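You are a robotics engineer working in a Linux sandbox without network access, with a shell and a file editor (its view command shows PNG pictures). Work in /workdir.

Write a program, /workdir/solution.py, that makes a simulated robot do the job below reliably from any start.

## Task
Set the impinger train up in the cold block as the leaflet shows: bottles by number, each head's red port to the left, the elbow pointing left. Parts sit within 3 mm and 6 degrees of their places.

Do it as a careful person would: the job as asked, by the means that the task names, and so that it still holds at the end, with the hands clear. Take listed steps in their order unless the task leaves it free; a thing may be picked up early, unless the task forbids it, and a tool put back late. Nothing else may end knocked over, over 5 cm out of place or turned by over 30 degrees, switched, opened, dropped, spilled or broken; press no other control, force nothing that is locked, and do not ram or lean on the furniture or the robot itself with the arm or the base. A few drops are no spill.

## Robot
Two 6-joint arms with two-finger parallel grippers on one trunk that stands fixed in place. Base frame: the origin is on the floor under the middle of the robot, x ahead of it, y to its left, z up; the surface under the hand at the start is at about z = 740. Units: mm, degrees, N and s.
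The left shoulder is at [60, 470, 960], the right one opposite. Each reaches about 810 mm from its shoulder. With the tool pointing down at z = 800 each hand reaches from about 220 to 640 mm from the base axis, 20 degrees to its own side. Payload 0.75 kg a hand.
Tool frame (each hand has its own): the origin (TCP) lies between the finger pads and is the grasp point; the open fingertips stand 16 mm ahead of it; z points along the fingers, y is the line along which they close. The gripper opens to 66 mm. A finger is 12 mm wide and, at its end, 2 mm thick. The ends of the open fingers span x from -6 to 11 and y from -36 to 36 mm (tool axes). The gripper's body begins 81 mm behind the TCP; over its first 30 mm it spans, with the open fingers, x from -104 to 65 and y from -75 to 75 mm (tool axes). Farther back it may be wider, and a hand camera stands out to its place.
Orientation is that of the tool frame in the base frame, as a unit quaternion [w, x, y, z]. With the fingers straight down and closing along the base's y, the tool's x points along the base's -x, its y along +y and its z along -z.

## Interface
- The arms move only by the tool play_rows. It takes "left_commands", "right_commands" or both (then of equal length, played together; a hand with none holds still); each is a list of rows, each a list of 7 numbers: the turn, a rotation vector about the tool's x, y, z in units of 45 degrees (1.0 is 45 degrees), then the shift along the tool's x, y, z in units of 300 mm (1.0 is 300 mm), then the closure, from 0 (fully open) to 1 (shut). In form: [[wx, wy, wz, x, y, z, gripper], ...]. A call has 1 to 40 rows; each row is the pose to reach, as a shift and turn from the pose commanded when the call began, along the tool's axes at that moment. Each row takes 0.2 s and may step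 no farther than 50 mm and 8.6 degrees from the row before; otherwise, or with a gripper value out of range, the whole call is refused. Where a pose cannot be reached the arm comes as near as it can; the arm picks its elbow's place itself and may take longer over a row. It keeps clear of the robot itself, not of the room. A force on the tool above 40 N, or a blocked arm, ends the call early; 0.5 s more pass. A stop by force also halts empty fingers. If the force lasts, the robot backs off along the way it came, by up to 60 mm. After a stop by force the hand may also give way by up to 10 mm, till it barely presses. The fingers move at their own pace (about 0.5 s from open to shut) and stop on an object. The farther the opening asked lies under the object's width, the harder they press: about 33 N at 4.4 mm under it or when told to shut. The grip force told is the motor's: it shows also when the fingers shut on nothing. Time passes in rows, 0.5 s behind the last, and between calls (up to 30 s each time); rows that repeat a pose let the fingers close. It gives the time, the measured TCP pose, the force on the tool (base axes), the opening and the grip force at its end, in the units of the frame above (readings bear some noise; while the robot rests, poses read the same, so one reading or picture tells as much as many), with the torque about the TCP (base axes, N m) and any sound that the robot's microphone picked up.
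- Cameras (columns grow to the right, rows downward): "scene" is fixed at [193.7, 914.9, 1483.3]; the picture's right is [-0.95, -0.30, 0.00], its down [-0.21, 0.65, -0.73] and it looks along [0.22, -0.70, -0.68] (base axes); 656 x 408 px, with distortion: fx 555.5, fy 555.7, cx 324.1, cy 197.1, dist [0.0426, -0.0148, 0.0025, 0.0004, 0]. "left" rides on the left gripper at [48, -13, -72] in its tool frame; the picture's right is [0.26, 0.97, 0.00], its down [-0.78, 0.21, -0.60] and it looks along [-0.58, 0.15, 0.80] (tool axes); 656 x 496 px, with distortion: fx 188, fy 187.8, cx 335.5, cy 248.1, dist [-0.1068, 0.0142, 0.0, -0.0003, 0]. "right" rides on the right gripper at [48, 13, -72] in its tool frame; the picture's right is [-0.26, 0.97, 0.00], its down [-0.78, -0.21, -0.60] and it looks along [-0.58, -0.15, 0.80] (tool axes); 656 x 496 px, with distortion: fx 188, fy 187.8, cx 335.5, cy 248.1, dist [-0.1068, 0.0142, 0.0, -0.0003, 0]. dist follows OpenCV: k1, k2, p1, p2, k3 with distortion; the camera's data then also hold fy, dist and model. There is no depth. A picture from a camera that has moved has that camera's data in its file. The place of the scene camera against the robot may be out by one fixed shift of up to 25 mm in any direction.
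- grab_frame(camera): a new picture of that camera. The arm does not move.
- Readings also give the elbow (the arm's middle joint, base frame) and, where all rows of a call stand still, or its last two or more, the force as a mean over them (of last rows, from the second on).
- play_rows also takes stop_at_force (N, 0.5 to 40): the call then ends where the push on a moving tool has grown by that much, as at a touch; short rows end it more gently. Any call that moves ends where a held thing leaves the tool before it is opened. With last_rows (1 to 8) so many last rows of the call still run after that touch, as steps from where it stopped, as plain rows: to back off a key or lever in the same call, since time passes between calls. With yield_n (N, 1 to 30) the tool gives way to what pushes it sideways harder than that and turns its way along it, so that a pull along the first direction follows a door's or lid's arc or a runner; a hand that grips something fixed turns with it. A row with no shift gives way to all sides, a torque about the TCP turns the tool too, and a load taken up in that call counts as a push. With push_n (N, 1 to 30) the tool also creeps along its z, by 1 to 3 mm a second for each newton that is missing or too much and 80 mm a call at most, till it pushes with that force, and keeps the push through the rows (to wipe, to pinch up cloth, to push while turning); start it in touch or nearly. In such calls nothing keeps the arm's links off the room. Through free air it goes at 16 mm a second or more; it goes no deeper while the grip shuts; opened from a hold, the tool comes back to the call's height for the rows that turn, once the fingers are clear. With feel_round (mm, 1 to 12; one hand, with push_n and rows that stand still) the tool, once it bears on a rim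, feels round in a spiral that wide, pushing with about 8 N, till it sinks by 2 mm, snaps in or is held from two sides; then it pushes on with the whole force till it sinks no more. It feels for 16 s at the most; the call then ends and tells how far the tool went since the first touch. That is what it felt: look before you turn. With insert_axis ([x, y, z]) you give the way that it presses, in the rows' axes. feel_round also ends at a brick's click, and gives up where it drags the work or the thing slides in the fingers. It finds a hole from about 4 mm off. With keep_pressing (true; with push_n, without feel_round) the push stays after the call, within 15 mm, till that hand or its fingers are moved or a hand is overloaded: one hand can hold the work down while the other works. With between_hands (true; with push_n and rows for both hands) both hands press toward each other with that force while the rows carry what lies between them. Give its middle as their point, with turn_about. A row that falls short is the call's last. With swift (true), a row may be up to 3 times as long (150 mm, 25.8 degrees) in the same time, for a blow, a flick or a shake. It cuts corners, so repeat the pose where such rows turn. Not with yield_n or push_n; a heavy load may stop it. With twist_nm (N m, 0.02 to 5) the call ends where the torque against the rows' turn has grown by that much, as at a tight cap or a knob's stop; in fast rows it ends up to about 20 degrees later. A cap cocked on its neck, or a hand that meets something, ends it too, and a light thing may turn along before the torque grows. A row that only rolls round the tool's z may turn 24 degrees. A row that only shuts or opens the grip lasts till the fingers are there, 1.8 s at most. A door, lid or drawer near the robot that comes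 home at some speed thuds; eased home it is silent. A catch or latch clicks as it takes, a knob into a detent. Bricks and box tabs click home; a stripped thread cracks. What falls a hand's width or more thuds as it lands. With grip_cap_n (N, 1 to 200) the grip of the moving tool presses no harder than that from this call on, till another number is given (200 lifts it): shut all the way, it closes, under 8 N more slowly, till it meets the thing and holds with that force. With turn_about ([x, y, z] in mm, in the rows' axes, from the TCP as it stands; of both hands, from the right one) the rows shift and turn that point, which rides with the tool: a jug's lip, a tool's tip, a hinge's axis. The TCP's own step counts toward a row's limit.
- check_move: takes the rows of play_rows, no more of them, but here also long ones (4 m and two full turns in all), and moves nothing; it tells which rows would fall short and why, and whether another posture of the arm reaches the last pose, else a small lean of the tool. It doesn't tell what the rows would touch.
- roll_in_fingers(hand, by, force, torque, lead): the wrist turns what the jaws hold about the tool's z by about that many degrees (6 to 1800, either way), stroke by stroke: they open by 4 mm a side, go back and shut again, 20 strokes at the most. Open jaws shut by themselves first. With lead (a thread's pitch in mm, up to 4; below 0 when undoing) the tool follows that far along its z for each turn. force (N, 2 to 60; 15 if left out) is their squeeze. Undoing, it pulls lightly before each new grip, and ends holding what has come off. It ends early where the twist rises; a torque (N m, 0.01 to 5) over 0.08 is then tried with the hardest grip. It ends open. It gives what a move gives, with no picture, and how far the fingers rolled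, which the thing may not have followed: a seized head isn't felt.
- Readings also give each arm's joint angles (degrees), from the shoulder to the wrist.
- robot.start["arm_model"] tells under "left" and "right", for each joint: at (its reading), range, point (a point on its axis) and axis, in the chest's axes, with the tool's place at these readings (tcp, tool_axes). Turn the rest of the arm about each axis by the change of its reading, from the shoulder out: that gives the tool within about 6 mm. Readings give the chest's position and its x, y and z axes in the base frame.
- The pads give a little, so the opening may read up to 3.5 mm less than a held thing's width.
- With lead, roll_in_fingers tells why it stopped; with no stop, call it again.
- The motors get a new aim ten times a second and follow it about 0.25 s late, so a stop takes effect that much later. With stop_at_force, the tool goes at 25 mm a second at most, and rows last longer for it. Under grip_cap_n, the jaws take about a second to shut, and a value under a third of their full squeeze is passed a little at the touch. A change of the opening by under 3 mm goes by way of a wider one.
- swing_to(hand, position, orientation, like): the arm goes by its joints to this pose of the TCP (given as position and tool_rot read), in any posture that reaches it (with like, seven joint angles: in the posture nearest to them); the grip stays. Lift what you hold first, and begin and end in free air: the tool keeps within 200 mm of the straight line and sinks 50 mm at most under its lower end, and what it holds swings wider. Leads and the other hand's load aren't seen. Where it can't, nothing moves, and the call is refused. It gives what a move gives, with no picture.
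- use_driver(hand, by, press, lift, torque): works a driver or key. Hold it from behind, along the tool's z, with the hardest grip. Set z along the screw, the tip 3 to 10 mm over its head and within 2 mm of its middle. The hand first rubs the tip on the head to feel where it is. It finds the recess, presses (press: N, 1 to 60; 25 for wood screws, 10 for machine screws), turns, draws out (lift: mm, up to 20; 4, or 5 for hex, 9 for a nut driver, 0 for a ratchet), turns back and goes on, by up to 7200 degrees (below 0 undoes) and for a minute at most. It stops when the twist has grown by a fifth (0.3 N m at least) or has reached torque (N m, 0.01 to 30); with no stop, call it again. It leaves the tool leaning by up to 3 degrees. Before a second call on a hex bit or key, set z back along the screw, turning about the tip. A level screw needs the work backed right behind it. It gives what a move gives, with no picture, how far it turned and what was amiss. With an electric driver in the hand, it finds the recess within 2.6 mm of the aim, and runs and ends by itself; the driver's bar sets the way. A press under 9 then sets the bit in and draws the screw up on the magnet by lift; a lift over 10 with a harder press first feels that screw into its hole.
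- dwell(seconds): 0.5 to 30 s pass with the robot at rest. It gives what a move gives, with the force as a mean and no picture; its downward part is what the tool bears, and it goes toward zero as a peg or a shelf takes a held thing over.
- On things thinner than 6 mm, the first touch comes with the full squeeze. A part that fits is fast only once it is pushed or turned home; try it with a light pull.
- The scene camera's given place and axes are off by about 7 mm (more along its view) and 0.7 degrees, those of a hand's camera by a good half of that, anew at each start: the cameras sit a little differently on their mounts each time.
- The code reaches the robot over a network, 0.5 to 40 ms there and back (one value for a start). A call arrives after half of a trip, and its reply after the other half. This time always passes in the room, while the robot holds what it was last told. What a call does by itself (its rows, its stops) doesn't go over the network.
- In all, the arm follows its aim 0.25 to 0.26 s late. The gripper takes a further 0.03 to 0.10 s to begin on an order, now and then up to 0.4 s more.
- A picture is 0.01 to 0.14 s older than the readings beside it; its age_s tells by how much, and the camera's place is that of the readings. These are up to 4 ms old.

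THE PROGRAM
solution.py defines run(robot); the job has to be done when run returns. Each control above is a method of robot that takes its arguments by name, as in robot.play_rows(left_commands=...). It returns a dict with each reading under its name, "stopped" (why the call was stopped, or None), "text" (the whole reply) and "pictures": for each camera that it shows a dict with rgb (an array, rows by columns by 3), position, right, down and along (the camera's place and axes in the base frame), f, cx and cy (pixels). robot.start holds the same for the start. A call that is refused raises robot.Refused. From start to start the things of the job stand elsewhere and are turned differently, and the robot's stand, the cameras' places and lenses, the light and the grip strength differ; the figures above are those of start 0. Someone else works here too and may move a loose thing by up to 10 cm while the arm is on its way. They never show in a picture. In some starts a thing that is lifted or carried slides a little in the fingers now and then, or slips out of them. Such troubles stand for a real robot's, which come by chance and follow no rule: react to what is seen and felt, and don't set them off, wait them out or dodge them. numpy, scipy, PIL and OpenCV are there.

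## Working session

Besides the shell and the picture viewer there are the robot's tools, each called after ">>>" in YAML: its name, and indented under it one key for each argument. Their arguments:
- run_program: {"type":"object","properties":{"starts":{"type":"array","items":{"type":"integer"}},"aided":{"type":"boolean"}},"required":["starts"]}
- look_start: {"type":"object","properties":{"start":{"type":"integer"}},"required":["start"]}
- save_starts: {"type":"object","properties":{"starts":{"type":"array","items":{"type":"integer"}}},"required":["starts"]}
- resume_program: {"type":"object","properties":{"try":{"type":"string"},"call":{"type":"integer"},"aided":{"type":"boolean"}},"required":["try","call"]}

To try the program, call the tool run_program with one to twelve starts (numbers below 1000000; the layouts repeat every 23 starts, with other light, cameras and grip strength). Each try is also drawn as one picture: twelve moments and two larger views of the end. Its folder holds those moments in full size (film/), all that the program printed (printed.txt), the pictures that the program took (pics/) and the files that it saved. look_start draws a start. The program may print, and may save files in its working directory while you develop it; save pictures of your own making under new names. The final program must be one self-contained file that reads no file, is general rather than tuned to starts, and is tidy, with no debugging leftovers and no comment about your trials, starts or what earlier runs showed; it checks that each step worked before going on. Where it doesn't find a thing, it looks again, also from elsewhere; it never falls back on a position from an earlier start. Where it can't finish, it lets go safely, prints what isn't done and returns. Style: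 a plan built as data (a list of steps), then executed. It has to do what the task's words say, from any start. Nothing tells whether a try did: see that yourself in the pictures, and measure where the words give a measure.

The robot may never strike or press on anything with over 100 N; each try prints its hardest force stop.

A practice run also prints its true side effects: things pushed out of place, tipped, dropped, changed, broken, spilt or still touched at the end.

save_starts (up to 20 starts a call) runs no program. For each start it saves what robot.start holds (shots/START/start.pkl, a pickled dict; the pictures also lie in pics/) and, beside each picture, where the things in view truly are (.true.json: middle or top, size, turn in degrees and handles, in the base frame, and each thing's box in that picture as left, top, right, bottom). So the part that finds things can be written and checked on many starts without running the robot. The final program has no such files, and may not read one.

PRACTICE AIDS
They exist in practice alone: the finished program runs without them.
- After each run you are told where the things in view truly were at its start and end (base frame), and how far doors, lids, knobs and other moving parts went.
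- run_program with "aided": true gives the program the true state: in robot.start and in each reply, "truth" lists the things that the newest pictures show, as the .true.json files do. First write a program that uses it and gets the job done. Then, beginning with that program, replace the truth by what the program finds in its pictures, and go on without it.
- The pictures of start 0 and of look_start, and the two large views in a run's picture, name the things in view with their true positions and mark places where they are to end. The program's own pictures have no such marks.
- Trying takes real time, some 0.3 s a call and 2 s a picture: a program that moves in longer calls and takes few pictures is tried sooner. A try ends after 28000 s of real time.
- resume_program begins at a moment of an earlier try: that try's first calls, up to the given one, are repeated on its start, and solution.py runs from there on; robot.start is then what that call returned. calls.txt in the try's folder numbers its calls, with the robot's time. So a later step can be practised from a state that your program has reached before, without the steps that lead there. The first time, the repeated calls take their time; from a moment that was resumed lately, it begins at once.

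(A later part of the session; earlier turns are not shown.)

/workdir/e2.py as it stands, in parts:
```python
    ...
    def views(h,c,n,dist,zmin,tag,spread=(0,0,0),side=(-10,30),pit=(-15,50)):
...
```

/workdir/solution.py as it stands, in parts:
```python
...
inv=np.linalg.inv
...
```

```bash
cd /workdir
mkdir -p src; cat > src/s1_geom.py <<'E'
"""Sets the impinger train up in the cold block.

The hand cameras find every part and calibrate both arms against the parts' outlines. Each step
of the plan picks one part, passes it between the hands where reach or its resting pose needs
that, sets it in its place and checks it in a picture. Units: mm, degrees, N.
"""
import itertools
from dataclasses import dataclass

import cv2
import numpy as np
from scipy.spatial import ConvexHull
from scipy.spatial.transform import Rotation

cv2.setNumThreads(1)
norm = np.linalg.norm
RAD = np.pi / 180
TABLE = 740.0


class Trouble(Exception):
    """Something did not go as planned; the step may be tried anew."""


# ---------------------------------------------------------------- rigid motions

def shift(x=0.0, y=0.0, z=0.0):
    pose = np.eye(4)
    pose[:3, 3] = x, y, z
    return pose


def spin(axis, angle):
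    """Turn about the x, y or z axis (0, 1, 2); takes one angle or an array of them."""
    angle = np.asarray(angle, float) * RAD
    pose = np.zeros(angle.shape + (4, 4))
    i, j = (axis + 1) % 3, (axis + 2) % 3
    pose[..., axis, axis] = pose[..., 3, 3] = 1
    pose[..., i, i] = pose[..., j, j] = np.cos(angle)
    pose[..., j, i] = np.sin(angle)
    pose[..., i, j] = -np.sin(angle)
    return pose


def pose_of(twist):
    """Pose from a shift and a rotation vector."""
    pose = shift(*twist[:3])
    pose[:3, :3] = cv2.Rodrigues(np.asarray(twist[3:6], float) * RAD)[0]
    return pose


def twist_of(pose):
    return np.r_[pose[:3, 3], Rotation.from_matrix(pose[:3, :3]).as_rotvec(degrees=True)]


def inverse(pose):
    out = np.zeros_like(pose)
    out[..., :3, :3] = np.swapaxes(pose[..., :3, :3], -1, -2)
    out[..., :3, 3:] = -out[..., :3, :3] @ pose[..., :3, 3:]
    out[..., 3, 3] = 1
    return out


def moved(pose, points):
    """Points under a pose, or under each of a stack of poses."""
    if pose.ndim == 2:
        return points @ pose[:3, :3].T + pose[:3, 3]
    return points @ np.swapaxes(pose[..., :3, :3], -1, -2) + pose[..., None, :3, 3]


def adjoint(pose):
    """Carries a small twist from a pose's own axes into those of its parent."""
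    turn, (x, y, z) = pose[:3, :3], pose[:3, 3]
    out = np.zeros((6, 6))
    out[:3, :3] = out[3:, 3:] = turn
    out[:3, 3:] = np.array([[0, -z, y], [z, 0, -x], [-y, x, 0]]) @ turn * RAD
    return out


def unit(v):
    return v / (norm(v, axis=-1, keepdims=True) + 1e-12)


def angle_between(a, b):
    return np.degrees(np.arccos(np.clip((unit(a) * unit(b)).sum(-1), -1, 1)))


def frame_along(axis):
    """A rotation whose z is the given axis."""
    z = unit(np.asarray(axis, float))
    x = unit(np.cross((0, 1, 0) if abs(z[1]) < 0.9 else (0, 0, 1), z))
    return np.c_[x, np.cross(z, x), z]


# ---------------------------------------------------------------- the arms' kinematics

HANDS = ("left", "right")
OTHER = {"left": "right", "right": "left"}
SIDE = {"left": 1, "right": -1}
SHOULDER = {hand: np.array([60.0, 470.0 * SIDE[hand], 960.0]) for hand in HANDS}
JOINT_AXES = (2, 1, 1, 2, 1, 2)
LINKS = (shift(), shift(), shift(59.55, 0, 300), shift(z=200), shift(z=100), shift(z=70))
WRIST_TO_TCP = 199.75
JOINT_LOW = np.array([-100.0, -104, 2, -175, 0, -175])
JOINT_HIGH = np.array([100.0, 70, 178, 175, 126, 175])
POINTING_DOWN = spin(1, 180)


def joint_signs(hand):
    return np.array([-SIDE[hand] if axis == 2 else 1 for axis in JOINT_AXES])


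def link_frames(hand, q):
    """The six joints' frames and the tool's, for one posture or a stack of them."""
    angles = np.asarray(q) * joint_signs(hand)
    frames, pose = [], shift(*SHOULDER[hand])
    for j, axis in enumerate(JOINT_AXES):
        pose = pose @ LINKS[j] @ spin(axis, angles[..., j])
        frames.append(pose)
    return frames + [pose @ shift(z=WRIST_TO_TCP - 70)]


def tool_pose(hand, q):
    return link_frames(hand, q)[-1]


def jacobian(hand, q, point):
    """Shift of a point riding with the tool, and the tool's turn, per degree of each joint."""
    frames = link_frames(hand, q)
    axes = np.array([f[:3, a] for f, a in zip(frames, JOINT_AXES)]) * joint_signs(hand)[:, None]
    levers = point - np.array([f[:3, 3] for f in frames[:6]])
    return np.c_[np.cross(axes, levers) * RAD, axes].T


def posture(hand, pose):
    """Joint angles (elbow up) for one tool pose or a stack of them; NaN where out of reach."""
    wrist = pose[..., :3, 3] - WRIST_TO_TCP * pose[..., :3, 2] - SHOULDER[hand]
    upper, crank = np.hypot(59.55, 300), np.arctan2(59.55, 300)
    heading = np.degrees(np.arctan2(wrist[..., 1], wrist[..., 0]))
    with np.errstate(invalid="ignore"):
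        bend = np.arccos(((wrist ** 2).sum(-1) - upper ** 2 - 300 ** 2) / (600 * upper))
    lean = np.arctan2(np.hypot(wrist[..., 0], wrist[..., 1]), wrist[..., 2])
    shoulder = np.degrees(lean - np.arctan2(300 * np.sin(bend), upper + 300 * np.cos(bend)) - crank)
    elbow = np.degrees(bend + crank)
    m = spin(1, -shoulder - elbow) @ spin(2, -heading) @ pose
    wrist_angles = np.degrees([np.arctan2(m[..., 1, 2], m[..., 0, 2]),
                               np.arccos(np.clip(m[..., 2, 2], -1, 1)),
                               np.arctan2(m[..., 2, 1], -m[..., 2, 0])])
    return np.stack([heading, shoulder, elbow, *wrist_angles], -1) * joint_signs(hand)


def joint_room(q):
    """Degrees left to the nearest joint limit, a stretched elbow or a straight wrist."""
    spare = np.array([0, 0, 22, 0, 8, 0])
    room = np.minimum(q - JOINT_LOW - spare, JOINT_HIGH - q).min(-1)
    return np.where(np.isnan(room), -99.0, room)
E
cat > src/s2_shapes.py <<'E'


# ---------------------------------------------------------------- shapes

GREY, BLACK, WHITE, PALE, PLAIN, GLASS, RED, ORANGE, YELLOW, GREEN, CYAN, BLUE, PURPLE = range(13)


def rod(a, b, radius, colour, form="solid"):
    """A cylinder. Its form is solid, bend (its ends don't show) or shell (open at both ends)."""
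    return np.array(a, float), np.array(b, float), radius, colour, form


def upright(z0, z1, radius, colour, x=0.0, y=0.0, form="solid"):
    return rod((x, y, z0), (x, y, z1), radius, colour, form)


def pipe(path, radius, colour):
    return [rod(a, b, radius, colour, "bend") for a, b in zip(path, path[1:])]


def arc(x, z, radius, start, end):
    return [(x + radius * np.cos(a), 0, z + radius * np.sin(a))
            for a in np.linspace(start * RAD, end * RAD, 5)]


def box(xs, ys, zs, colour):
    return np.array(list(itertools.product(xs, ys, zs)), float), colour


def hull_faces_and_edges(corners):
    """Planes of a convex body, and its edges as (end, end, plane, plane)."""
    hull = ConvexHull(corners)
    planes, face = np.unique(np.round(hull.equations, 5), axis=0, return_inverse=True)
    face, edges = face.ravel(), []
    for i, (triangle, neighbours) in enumerate(zip(hull.simplices, hull.neighbors)):
        for k, j in enumerate(neighbours):
            if face[i] < face[j]:
                edges.append((*corners[np.delete(triangle, k)], planes[face[i]], planes[face[j]]))
    return planes, edges


class Shape:
    """A rigid union of coloured rods and convex hulls."""

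    def __init__(self, rods=(), hulls=(), spacing=2.0):
        self.rods, self.hulls, self.spacing = list(rods), list(hulls), spacing
        self.start = np.array([r[0] for r in rods]).reshape(-1, 3)
        span = np.array([r[1] - r[0] for r in rods]).reshape(-1, 3)
        self.axis, self.length = unit(span), norm(span, axis=1)
        self.radius = np.array([r[2] for r in rods], float)
        self.closed = np.array([r[4] != "shell" for r in rods], bool)
        self.colour = np.array([r[3] for r in rods] + [h[1] for h in hulls])
        self.bodies = [hull_faces_and_edges(corners) for corners, _ in hulls]
        most = max([len(planes) for planes, _ in self.bodies], default=1)
        self.planes = np.array([np.resize(p, (most, 4)) for p, _ in self.bodies]).reshape(-1, most, 4)
        reach = self.radius[:, None] * np.sqrt(np.maximum(1 - self.axis ** 2, 0))
        extremes = np.vstack([self.start + k * span + s * reach for k in (0, 1) for s in (-1, 1)]
                             + [corners for corners, _ in hulls])
        self.low, self.high = extremes.min(0), extremes.max(0)
        self.middle, self.size = (self.low + self.high) / 2, norm(self.high - self.low) / 2
        self._prepare_outline()
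        self._skins = {}

    def _prepare_outline(self):
        """Points and tangents on rims and edges, and the stations along each rod's flanks."""
        points, tangents, flanks = [np.zeros((0, 3))], [np.zeros((0, 3))], []
        for i, (a, b, radius, colour, form) in enumerate(self.rods):
            if colour in (PLAIN, GLASS):
                continue
            count = int(self.length[i] / self.spacing + 0.6)
            flanks += [(i, (k + 0.5) / count, side) for k in range(count) for side in (-1, 1)]
            if form != "bend":
                count = max(12, int(2 * np.pi * radius / self.spacing))
                turn = np.arange(count) * 2 * np.pi / count
                ring = np.c_[np.cos(turn), np.sin(turn), 0 * turn] @ frame_along(b - a).T
                points += [a + radius * ring, b + radius * ring]
                tangents += [np.cross(self.axis[i], ring)] * 2
        for (_, edges), (_, colour) in zip(self.bodies, self.hulls):
            for a, b, _, _ in edges if colour != PLAIN else ():
                count = max(1, int(norm(b - a) / self.spacing))
                points.append(a + np.outer((np.arange(count) + 0.5) / count, b - a))
                tangents.append(np.tile(unit(b - a), (count, 1)))
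        self.edge_points, self.edge_tangents = np.vstack(points), np.vstack(tangents)
        self.flanks = np.array(flanks).reshape(-1, 3)

    def outline(self, eye):
        """Points and tangents of all lines that may show as an outline from the eye."""
        i, along, side = self.flanks[:, 0].astype(int), self.flanks[:, 1:2], self.flanks[:, 2:]
        axis, radius = self.axis[i], self.radius[i, None]
        centre = self.start[i] + axis * self.length[i, None] * along
        toward = eye - centre
        toward -= axis * (toward * axis).sum(1, keepdims=True)
        cos = radius / np.maximum(norm(toward, axis=1, keepdims=True), radius)
        toward = unit(toward)
        limb = centre + radius * (cos * toward + side * np.sqrt(1 - cos ** 2) * np.cross(axis, toward))
        return np.vstack([self.edge_points, limb]), np.vstack([self.edge_tangents, axis])

    def cast(self, eye, rays):
        """Distance along each unit ray to the first opaque surface, and that surface's colour."""
        depths = []
        with np.errstate(all="ignore"):
            if self.rods:
                offset = eye - self.start
                height, climb = (offset * self.axis).sum(1), rays @ self.axis.T
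                a, b = 1 - climb ** 2, rays @ offset.T - climb * height
                root = np.sqrt(b * b - a * ((offset ** 2).sum(1) - height ** 2 - self.radius ** 2))
                wall_in, wall_out = (-b - root) / a, (-b + root) / a
                ends = -height / climb, (self.length - height) / climb
                end_in, end_out = np.minimum(*ends), np.maximum(*ends)
                near = np.maximum(wall_in, end_in)
                hit = (near < np.minimum(wall_out, end_out)) & (near > 0)
                hit &= (self.closed | (wall_in > end_in)) & (self.colour[:len(self.rods)] != GLASS)
                depths.append(np.where(hit, near, np.inf))
            if self.hulls:
                flat = self.planes.reshape(-1, 4)
                slope = (rays @ flat[:, :3].T).reshape(len(rays), *self.planes.shape[:2])
                cut = -(self.planes[..., :3] @ eye + self.planes[..., 3]) / slope
                near = np.where(slope < 0, cut, -np.inf).max(2)
                far = np.where(slope >= 0, cut, np.inf).min(2)
                depths.append(np.where((near < far) & (near > 0), near, np.inf))
        depths = np.hstack(depths)
        return depths.min(1), self.colour[depths.argmin(1)]

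    def distances(self, points):
        """Signed distance of each point from each rod and hull (a lower bound near corners)."""
        out = []
        if self.rods:
            height = points @ self.axis.T - (self.start * self.axis).sum(1)
            square = (points ** 2).sum(1)[:, None] - 2 * points @ self.start.T + (self.start ** 2).sum(1)
            radial = np.sqrt(np.maximum(square - height ** 2, 0)) - self.radius
            axial = np.abs(height - self.length / 2) - self.length / 2
            out.append(np.where((radial > 0) & (axial > 0), np.hypot(radial, axial),
                                np.maximum(radial, axial)))
        if self.hulls:
            flat = self.planes.reshape(-1, 4)
            heights = points @ flat[:, :3].T + flat[:, 3]
            out.append(heights.reshape(len(points), *self.planes.shape[:2]).max(2))
        return np.hstack(out)

    def distance(self, points):
        return self.distances(points).min(1)

    def skin(self, spacing):
        """Points on the outer surface about that far apart, with their normals and colours."""
        if spacing not in self._skins:
            patches = [self._rod_skin(r, spacing) for r in self.rods]
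            patches += [self._hull_skin(h[0], *b, spacing) for h, b in zip(self.hulls, self.bodies)]
            points, normals = (np.vstack(part) for part in zip(*patches))
            colours = np.repeat(self.colour, [len(p) for p, _ in patches])
            outer = self.distance(points + 0.3 * normals) > 0.1
            self._skins[spacing] = points[outer], normals[outer], colours[outer]
        return self._skins[spacing]

    @staticmethod
    def _rod_skin(cylinder, spacing):
        a, b, radius, _, form = cylinder
        axes = frame_along(b - a)

        def ring(r):
            turn = np.linspace(0, 2 * np.pi, max(6, int(2 * np.pi * r / spacing) + 1), endpoint=False)
            return np.c_[np.cos(turn), np.sin(turn), 0 * turn] @ axes.T

        stations = np.linspace(a, b, int(norm(b - a) / spacing) + 2)
        points = [centre + radius * ring(radius) for centre in stations]
        normals = [ring(radius)] * len(stations)
        for r in np.arange(radius - spacing / 2, 0, -spacing) if form == "solid" else ():
            points += [a + r * ring(r), b + r * ring(r)]
            normals += [0 * ring(r) - axes[:, 2], 0 * ring(r) + axes[:, 2]]
        return np.vstack(points), np.vstack(normals)

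    @staticmethod
    def _hull_skin(corners, planes, edges, spacing):
        points, normals = [], []
        for a, b, first, second in edges:
            points.append(np.linspace(a, b, int(norm(b - a) / spacing) + 2))
            normals.append(0 * points[-1] + unit(first[:3] + second[:3]))
        for plane in planes:
            axes = frame_along(plane[:3])
            flat = corners @ axes
            u, v = (np.arange(lo + spacing / 2, hi, spacing) for lo, hi in zip(flat.min(0)[:2], flat.max(0)))
            grid = np.array([(x, y, -plane[3]) for x in u for y in v]).reshape(-1, 3) @ axes.T
            points.append(grid[(grid @ planes[:, :3].T + planes[:, 3]).max(1, initial=-1) < 0.05])
            normals.append(0 * points[-1] + plane[:3])
        return np.vstack(points), np.vstack(normals)
E
cat > src/s3_vision.py <<'E'


# ---------------------------------------------------------------- pictures

# Hue (degrees), its tolerance and the least saturation of each paint, once the table is grey.
PAINTS = {RED: (0, 14, 0.35), ORANGE: (26, 8, 0.45), YELLOW: (43, 11, 0.4), GREEN: (135, 30, 0.25),
          CYAN: (198, 10, 0.25), BLUE: (220, 12, 0.3), PURPLE: (275, 25, 0.25)}
# Brightness of the unpainted surfaces against the table's.
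SHADES = {GREY: 1.0, BLACK: 0.3, WHITE: 1.6, PALE: 1.35, PLAIN: 1.0, GLASS: 1.0}


def _palette():
    hues = np.float32([[[PAINTS[c][0], 1, 1] if c in PAINTS else [0, 0, 0] for c in range(13)]])
    rgb = cv2.cvtColor(hues, cv2.COLOR_HSV2RGB)[0]
    limits = np.array([PAINTS.get(c, (0, 0, 0)) for c in range(13)], np.float32)
    return rgb - rgb.mean(1, keepdims=True), np.array([SHADES.get(c, 1.0) for c in range(13)]), limits


CHROMA, SHADE, PAINT_LIMITS = _palette()


def could_be(hsv, colour):
    """Whether pixels may show the given colours; lenient, for use close to an edge."""
    hue, saturation, value = hsv[..., 0], hsv[..., 1], hsv[..., 2]
    centre, tolerance, least = np.moveaxis(PAINT_LIMITS[colour], -1, 0)
    paint = (np.abs((hue - centre + 180) % 360 - 180) < 1.5 * tolerance) & (saturation > 0.7 * least)
    return np.where(colour >= RED, paint & (value > 0.15),
                    np.where(colour == BLACK, value < 0.7,
                             (colour == GREY) | ((saturation < 0.35) & (value > 0.7))))


def sample(image, uv):
    """Interpolated pixels at an array of picture coordinates."""
    flat = uv.reshape(-1, 2).astype(np.float32)
    grid = np.resize(flat, (len(flat) // 512 + 1, 512, 2))
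    out = cv2.remap(image, grid, None, cv2.INTER_LINEAR, borderMode=cv2.BORDER_REPLICATE)
    return out.reshape(-1, *image.shape[2:])[:len(flat)].reshape(*uv.shape[:-1], *image.shape[2:])


class View:
    """One picture, with the camera's pose and the robot's parts that may hide things in it."""

    def __init__(self, picture, pose):
        self.rgb, self.pose = np.asarray(picture["rgb"]), pose
        self.focal = np.array([picture["f"], picture.get("fy", picture["f"])], float)
        self.centre = np.array([picture["cx"], picture["cy"]], float)
        self.dist = np.array(picture.get("dist", np.zeros(5)), float)
        self.grey = np.full(3, 120.0, np.float32)
        self.robot_parts = []
        self._labels = None

    @property
    def eye(self):
        return self.pose[:3, 3]

    def project(self, points):
        """Picture coordinates of points in the base frame, and whether they lie in the picture."""
        local = (points - self.eye) @ self.pose[:3, :3]
        depth = np.maximum(local[..., 2], 1e-3)
        x, y = local[..., 0] / depth, local[..., 1] / depth
        k1, k2, p1, p2, k3 = self.dist
        r = np.minimum(x * x + y * y, 9.0)
        gain = 1 + r * (k1 + r * (k2 + r * k3))
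        uv = np.stack([x * gain + 2 * p1 * x * y + p2 * (r + 2 * x * x),
                       y * gain + p1 * (r + 2 * y * y) + 2 * p2 * x * y], -1) * self.focal + self.centre
        height, width = self.rgb.shape[:2]
        inside = (uv[..., 0] > 3) & (uv[..., 0] < width - 4) & (uv[..., 1] > 3) & (uv[..., 1] < height - 4)
        return uv, inside & (depth > 15) & (r < 5)

    def rays(self, uv):
        matrix = np.array([[self.focal[0], 0, self.centre[0]], [0, self.focal[1], self.centre[1]], [0, 0, 1]])
        flat = cv2.undistortPointsIter(np.asarray(uv, float).reshape(-1, 1, 2), matrix, self.dist, None, None,
                                       (cv2.TERM_CRITERIA_COUNT, 20, 0)).reshape(-1, 2)
        return unit(np.c_[flat, np.ones(len(flat))]) @ self.pose[:3, :3].T

    def colours(self, uv):
        """Colours at picture coordinates, scaled so that the table is (1, 1, 1)."""
        return sample(self.rgb, uv).astype(np.float32) / self.grey

    def balance(self):
        """Takes the table's colour from the picture, if it shows enough of the table."""
        grid = np.stack(np.meshgrid(np.arange(290, 780, 15.0), np.arange(-600, 600, 15.0), [TABLE]), -1)
        uv, inside = self.project(grid.reshape(-1, 3))
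        pixels = sample(self.rgb, uv[inside]).astype(np.float32).reshape(-1, 3)
        pixels = pixels[(pixels.min(1) > 0.7 * pixels.max(1)) & (pixels.max(1) > 55)]
        if len(pixels) < 150:
            return False
        level = pixels.mean(1)
        self.grey = np.median(pixels[np.abs(level / np.median(level) - 1) < 0.15], axis=0)
        return True

    @property
    def labels(self):
        """The colour class of every pixel."""
        if self._labels is None:
            smooth = cv2.GaussianBlur(self.rgb, (0, 0), 0.6).astype(np.float32) / self.grey
            hue, saturation, value = cv2.split(cv2.cvtColor(smooth, cv2.COLOR_RGB2HSV))
            labels = np.where(value < 0.55, BLACK, np.where(value > 1.22, WHITE, GREY)).astype(np.uint8)
            for colour, (centre, tolerance, least) in PAINTS.items():
                near = np.abs((hue - centre + 180) % 360 - 180) <= tolerance
                labels[near & (saturation > least) & (saturation * value > 0.14)] = colour
            self._labels = labels
        return self._labels

    def cast(self, bodies, rays):
        """Depth, colour and index of the first of the (shape, pose) bodies along each ray."""
        depth, colour, which = np.full(len(rays), np.inf), np.full(len(rays), GREY), np.full(len(rays), -1)
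        for i, (shape, pose) in enumerate(bodies):
            toward = moved(pose, shape.middle) - self.eye
            square = toward @ toward - shape.size ** 2
            near = np.flatnonzero(rays @ toward > np.sqrt(square)) if square > 0 else np.arange(len(rays))
            if len(near):
                d, c = shape.cast(moved(inverse(pose), self.eye), rays[near] @ pose[:3, :3])
                first = d < depth[near]
                near = near[first]
                depth[near], colour[near], which[near] = d[first], c[first], i
        return depth, colour, which


# ---------------------------------------------------------------- fitting a shape's outline

class Outline:
    """The points of a shape where a view should show an edge, with the colours on either side."""
    STEP = 0.5

    def __init__(self, view, shape, pose, others):
        self.view = view
        points, tangents = shape.outline(moved(inverse(pose), view.eye))
        world, along = moved(pose, points), tangents @ pose[:3, :3].T
        sight = unit(world - view.eye)
        keep = np.flatnonzero(view.project(world)[1] & (np.abs((sight * along).sum(1)) < 0.97))
        reach = norm(world[keep] - view.eye, axis=1)
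        across = unit(np.cross(sight[keep], along[keep])) / view.focal[0]
        rays = unit(np.vstack([sight[keep] + k * across for k in (-0.3, 0.3, -1.6, 1.6)]))
        cast = view.cast([(shape, pose)] + others + view.robot_parts, rays)
        depth, colour, which = (part.reshape(4, -1) for part in cast)
        own = (which[:2] == 0) & (np.abs(depth[:2] - reach) < 2 + 0.03 * reach)
        good = own.any(0) & (depth.min(0) > reach - 8 - 0.05 * reach) & (colour[0] != colour[1])
        good &= (colour[:2] == colour[2:]).all(0) & (colour != PLAIN).all(0)
        keep, self.across = keep[good], across[good] @ pose[:3, :3] * view.focal[0]
        self.points, self.tangents = points[keep], tangents[keep]
        self.before, self.after = colour[0, good], colour[1, good]
        painted = (self.before >= RED) | (self.after >= RED)
        painted &= ~((which[:2] == 0) & (colour[:2] == BLACK)).any(0)[good]
        brighter = np.sign(SHADE[self.after] - SHADE[self.before])[:, None] * np.full(3, 0.4)
        self.contrast = np.where(painted[:, None], unit(CHROMA[self.after] - CHROMA[self.before]), brighter)

    def linearise(self, pose):
        """Picture places and normals of the points, and their travel (px) per twist of the shape."""
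        stack = self.points + np.vstack([np.zeros(3), 0.1 * np.eye(3)])[:, None]
        uv = self.view.project(moved(pose, stack))[0]
        gradient = np.moveaxis(uv[1:] - uv[0], 0, 2) / 0.1
        tangent = np.einsum("nij,nj->ni", gradient, self.tangents)
        normal = unit(np.c_[tangent[:, 1], -tangent[:, 0]])
        pull = np.einsum("ni,nij->nj", normal, gradient)
        sign = np.sign((pull * self.across).sum(1))[:, None]
        return uv[0], normal * sign, np.c_[pull, np.cross(self.points, pull) * RAD] * sign

    def responses(self, uv, normal, reach):
        """Strength of the expected edge at offsets along each normal; and which points are hidden."""
        offsets = np.arange(-reach - 2.5, reach + 2.51, self.STEP)
        rgb = self.view.colours(uv[:, None] + offsets[:, None] * normal[:, None])
        hsv = cv2.cvtColor(rgb, cv2.COLOR_RGB2HSV)
        signal = np.einsum("nkc,nc->nk", rgb, self.contrast)
        slope = signal[:, 6:-4] - signal[:, 4:-6] + signal[:, 7:-3] - signal[:, 3:-7]
        fits = could_be(hsv[:, 2:-8], self.before[:, None]) & could_be(hsv[:, 8:-2], self.after[:, None])
        middle = len(offsets) // 2
        dark = (hsv[..., 2] < 0.5) & (hsv[..., 1] < 0.35)
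        hidden = dark[:, middle - 5:middle + 6].all(1)
        return offsets[5:-5], np.maximum(slope, 0), fits, hidden

    def measure(self, pose, reach):
        """Offsets (px) of the edges found, their travel matrix, and which points found one."""
        uv, normal, travel = self.linearise(pose)
        offsets, slope, fits, hidden = self.responses(uv, normal, reach + 1.5)
        peaks = fits & (np.abs(offsets) <= reach) & (slope >= np.roll(slope, 1, 1)) & (slope >= np.roll(slope, -1, 1))
        best = np.argmax(np.sqrt(slope) * peaks * np.exp(-0.5 * (offsets / reach) ** 2), 1)
        rows = np.arange(len(best))
        strength = slope[rows, best] * peaks[rows, best]
        around = np.clip(best[:, None] + np.arange(-3, 4), 0, len(offsets) - 1)
        weight = np.maximum(slope[rows[:, None], around] - 0.5 * strength[:, None], 0)
        found = (weight * offsets[around]).sum(1) / (weight.sum(1) + 1e-9)
        return found, travel, np.clip((strength - 0.04) / 0.15, 0, 1), hidden


@dataclass
class Fit:
    pose: np.ndarray
    information: np.ndarray    # of the edges alone, on the twist in the shape's axes
    pull: np.ndarray           # the edges' gradient at the fitted pose
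    support: float             # share of the expected outline that shows
    count: int                 # outline points that found their edge


EDGE_NOISE = 0.6


def best_nearby(outlines, pose, spread):
    """Of many poses drawn around the given one, the twist whose outline meets the most edges."""
    draws = np.random.default_rng(0).normal(size=(600, 6)) * np.linspace(0, 1.4, 600)[:, None]
    twists = draws @ np.linalg.cholesky(spread).T
    score = -0.004 * (draws ** 2).sum(1) * sum(len(o.points) for o in outlines)
    for outline in outlines:
        uv, normal, travel = outline.linearise(pose)
        moves = travel @ twists.T
        reach = min(np.ceil(np.abs(moves).max()), 24)
        _, slope, fits, _ = outline.responses(uv, normal, reach)
        merit = cv2.GaussianBlur((np.minimum(slope / 0.25, 1) * fits).astype(np.float32), (9, 1), 0)
        columns = np.clip(np.round((moves + reach) / Outline.STEP).astype(int), 0, merit.shape[1] - 1)
        score += np.take_along_axis(merit, columns, 1).sum(0)
    return twists[np.argmax(score)]


def fit_shape(views, shape, guess, spread, others):
    """The pose near the guess (covariance: spread) at which the shape's outline best fits the views."""
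    pose, prior, fit = guess, np.linalg.inv(spread), None
    for stage, reaches in enumerate(((), (4, 3), (2.5, 2, 1.5))):
        if stage != 1 or norm(twist_of(inverse(guess) @ pose)) > 1.5:
            outlines = [o for o in (Outline(v, shape, pose, others) for v in views) if len(o.points) >= 6]
        if not outlines:
            return None
        if stage == 0:
            pose = pose @ pose_of(best_nearby(outlines, pose, spread))
        for reach in reaches:
            found, travel, trust, hidden = map(np.concatenate, zip(*(o.measure(pose, reach) for o in outlines)))
            step, drift = np.zeros(6), twist_of(inverse(guess) @ pose)
            for _ in range(3):
                miss = found - travel @ step
                weight = trust / (1 + (miss / (0.3 * reach)) ** 2) / EDGE_NOISE ** 2
                information = travel.T @ (travel * weight[:, None])
                step = np.linalg.solve(information + prior, travel.T @ (weight * found) - prior @ drift)
            pose, miss = pose @ pose_of(step), found - travel @ step
            met = (trust > 0.15) & (np.abs(miss) < 1)
            fit = Fit(pose, information, travel.T @ (weight * miss), met.sum() / max((~hidden).sum(), 1), met.sum())
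    return fit
E
```

```text
(no output)
```

```bash
cd /workdir; ls -la . src runs | head -80; wc -l src/*.py base.py e3.py
```

```text
.:
total 311608
drwxr-xr-x  8 agent agent      4096 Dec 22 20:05 .
drwxr-xr-x 22 root  root       4096 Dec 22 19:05 ..
-rw-r--r--  1 agent agent       666 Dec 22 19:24 a1.py
-rw-r--r--  1 agent agent       812 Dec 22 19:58 a10.py
-rw-r--r--  1 agent agent       725 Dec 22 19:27 a2.py
-rw-r--r--  1 agent agent       666 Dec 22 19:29 a3.py
-rw-r--r--  1 agent agent      1424 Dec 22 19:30 a4.py
-rw-r--r--  1 agent agent      2491 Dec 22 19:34 a5.py
-rw-r--r--  1 agent agent       533 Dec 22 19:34 a6.py
-rw-r--r--  1 agent agent       821 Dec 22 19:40 a7.py
-rw-r--r--  1 agent agent       846 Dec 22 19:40 a8.py
-rw-r--r--  1 agent agent      1026 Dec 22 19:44 a9.py
-rw-r--r--  1 agent agent      4667 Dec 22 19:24 base.py
-rw-r--r--  1 agent agent 159450284 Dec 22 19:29 blockfit.pkl
-rw-r--r--  1 agent agent 159502973 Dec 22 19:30 blockfit2.pkl
-rw-r--r--  1 agent agent       573 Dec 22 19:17 cam.py
-rw-r--r--  1 agent agent      2709 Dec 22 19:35 e2.py
-rw-r--r--  1 agent agent      1562 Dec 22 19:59 e3.py
-rw-r--r--  1 agent agent       457 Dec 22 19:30 mount.pkl
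drwxr-xr-x  2 agent agent      4096 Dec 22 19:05 pics
drwxr-xr-x 13 agent agent      4096 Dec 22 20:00 runs
drwxr-xr-x 25 agent agent      4096 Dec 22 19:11 shots
-rw-r--r--  1 agent agent      6229 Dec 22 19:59 solution.py
drwxr-xr-x  2 agent agent      4096 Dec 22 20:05 src
drwxr-xr-x  3 agent agent      4096 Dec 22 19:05 start0
-rw-r--r--  1 agent agent       265 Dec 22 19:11 tr.py
drwxr-xr-x  2 agent agent      4096 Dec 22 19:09 v
-rw-r--r--  1 agent agent      3867 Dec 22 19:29 vis0.py

runs:
total 52
drwxr-xr-x 13 agent agent 4096 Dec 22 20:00 .
drwxr-xr-x  8 agent agent 4096 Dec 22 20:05 ..
drwxr-xr-x  3 agent agent 4096 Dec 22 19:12 003_start21
drwxr-xr-x  4 agent agent 4096 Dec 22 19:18 004_start0
drwxr-xr-x  4 agent agent 4096 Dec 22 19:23 005_start0
drwxr-xr-x  4 agent agent 4096 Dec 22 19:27 006_start22
drwxr-xr-x  4 agent agent 4096 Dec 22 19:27 006_start27
drwxr-xr-x  4 agent agent 4096 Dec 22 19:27 006_start4
drwxr-xr-x  4 agent agent 4096 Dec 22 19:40 007_start6
drwxr-xr-x  4 agent agent 4096 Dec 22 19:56 008_start6
drwxr-xr-x  4 agent agent 4096 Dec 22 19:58 009_start6
drwxr-xr-x  4 agent agent 4096 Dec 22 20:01 010_start1
drwxr-xr-x  4 agent agent 4096 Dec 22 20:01 010_start6

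src:
total 44
drwxr-xr-x 2 agent agent  4096 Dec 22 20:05 .
drwxr-xr-x 8 agent agent  4096 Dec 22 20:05 ..
-rw-r--r-- 1 agent agent  5547 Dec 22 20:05 s1_geom.py
-rw-r--r-- 1 agent agent  9688 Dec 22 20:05 s2_shapes.py
-rw-r--r-- 1 agent agent 12799 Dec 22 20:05 s3_vision.py
  156 src/s1_geom.py
  184 src/s2_shapes.py
  235 src/s3_vision.py
   84 base.py
   30 e3.py
  689 total
```

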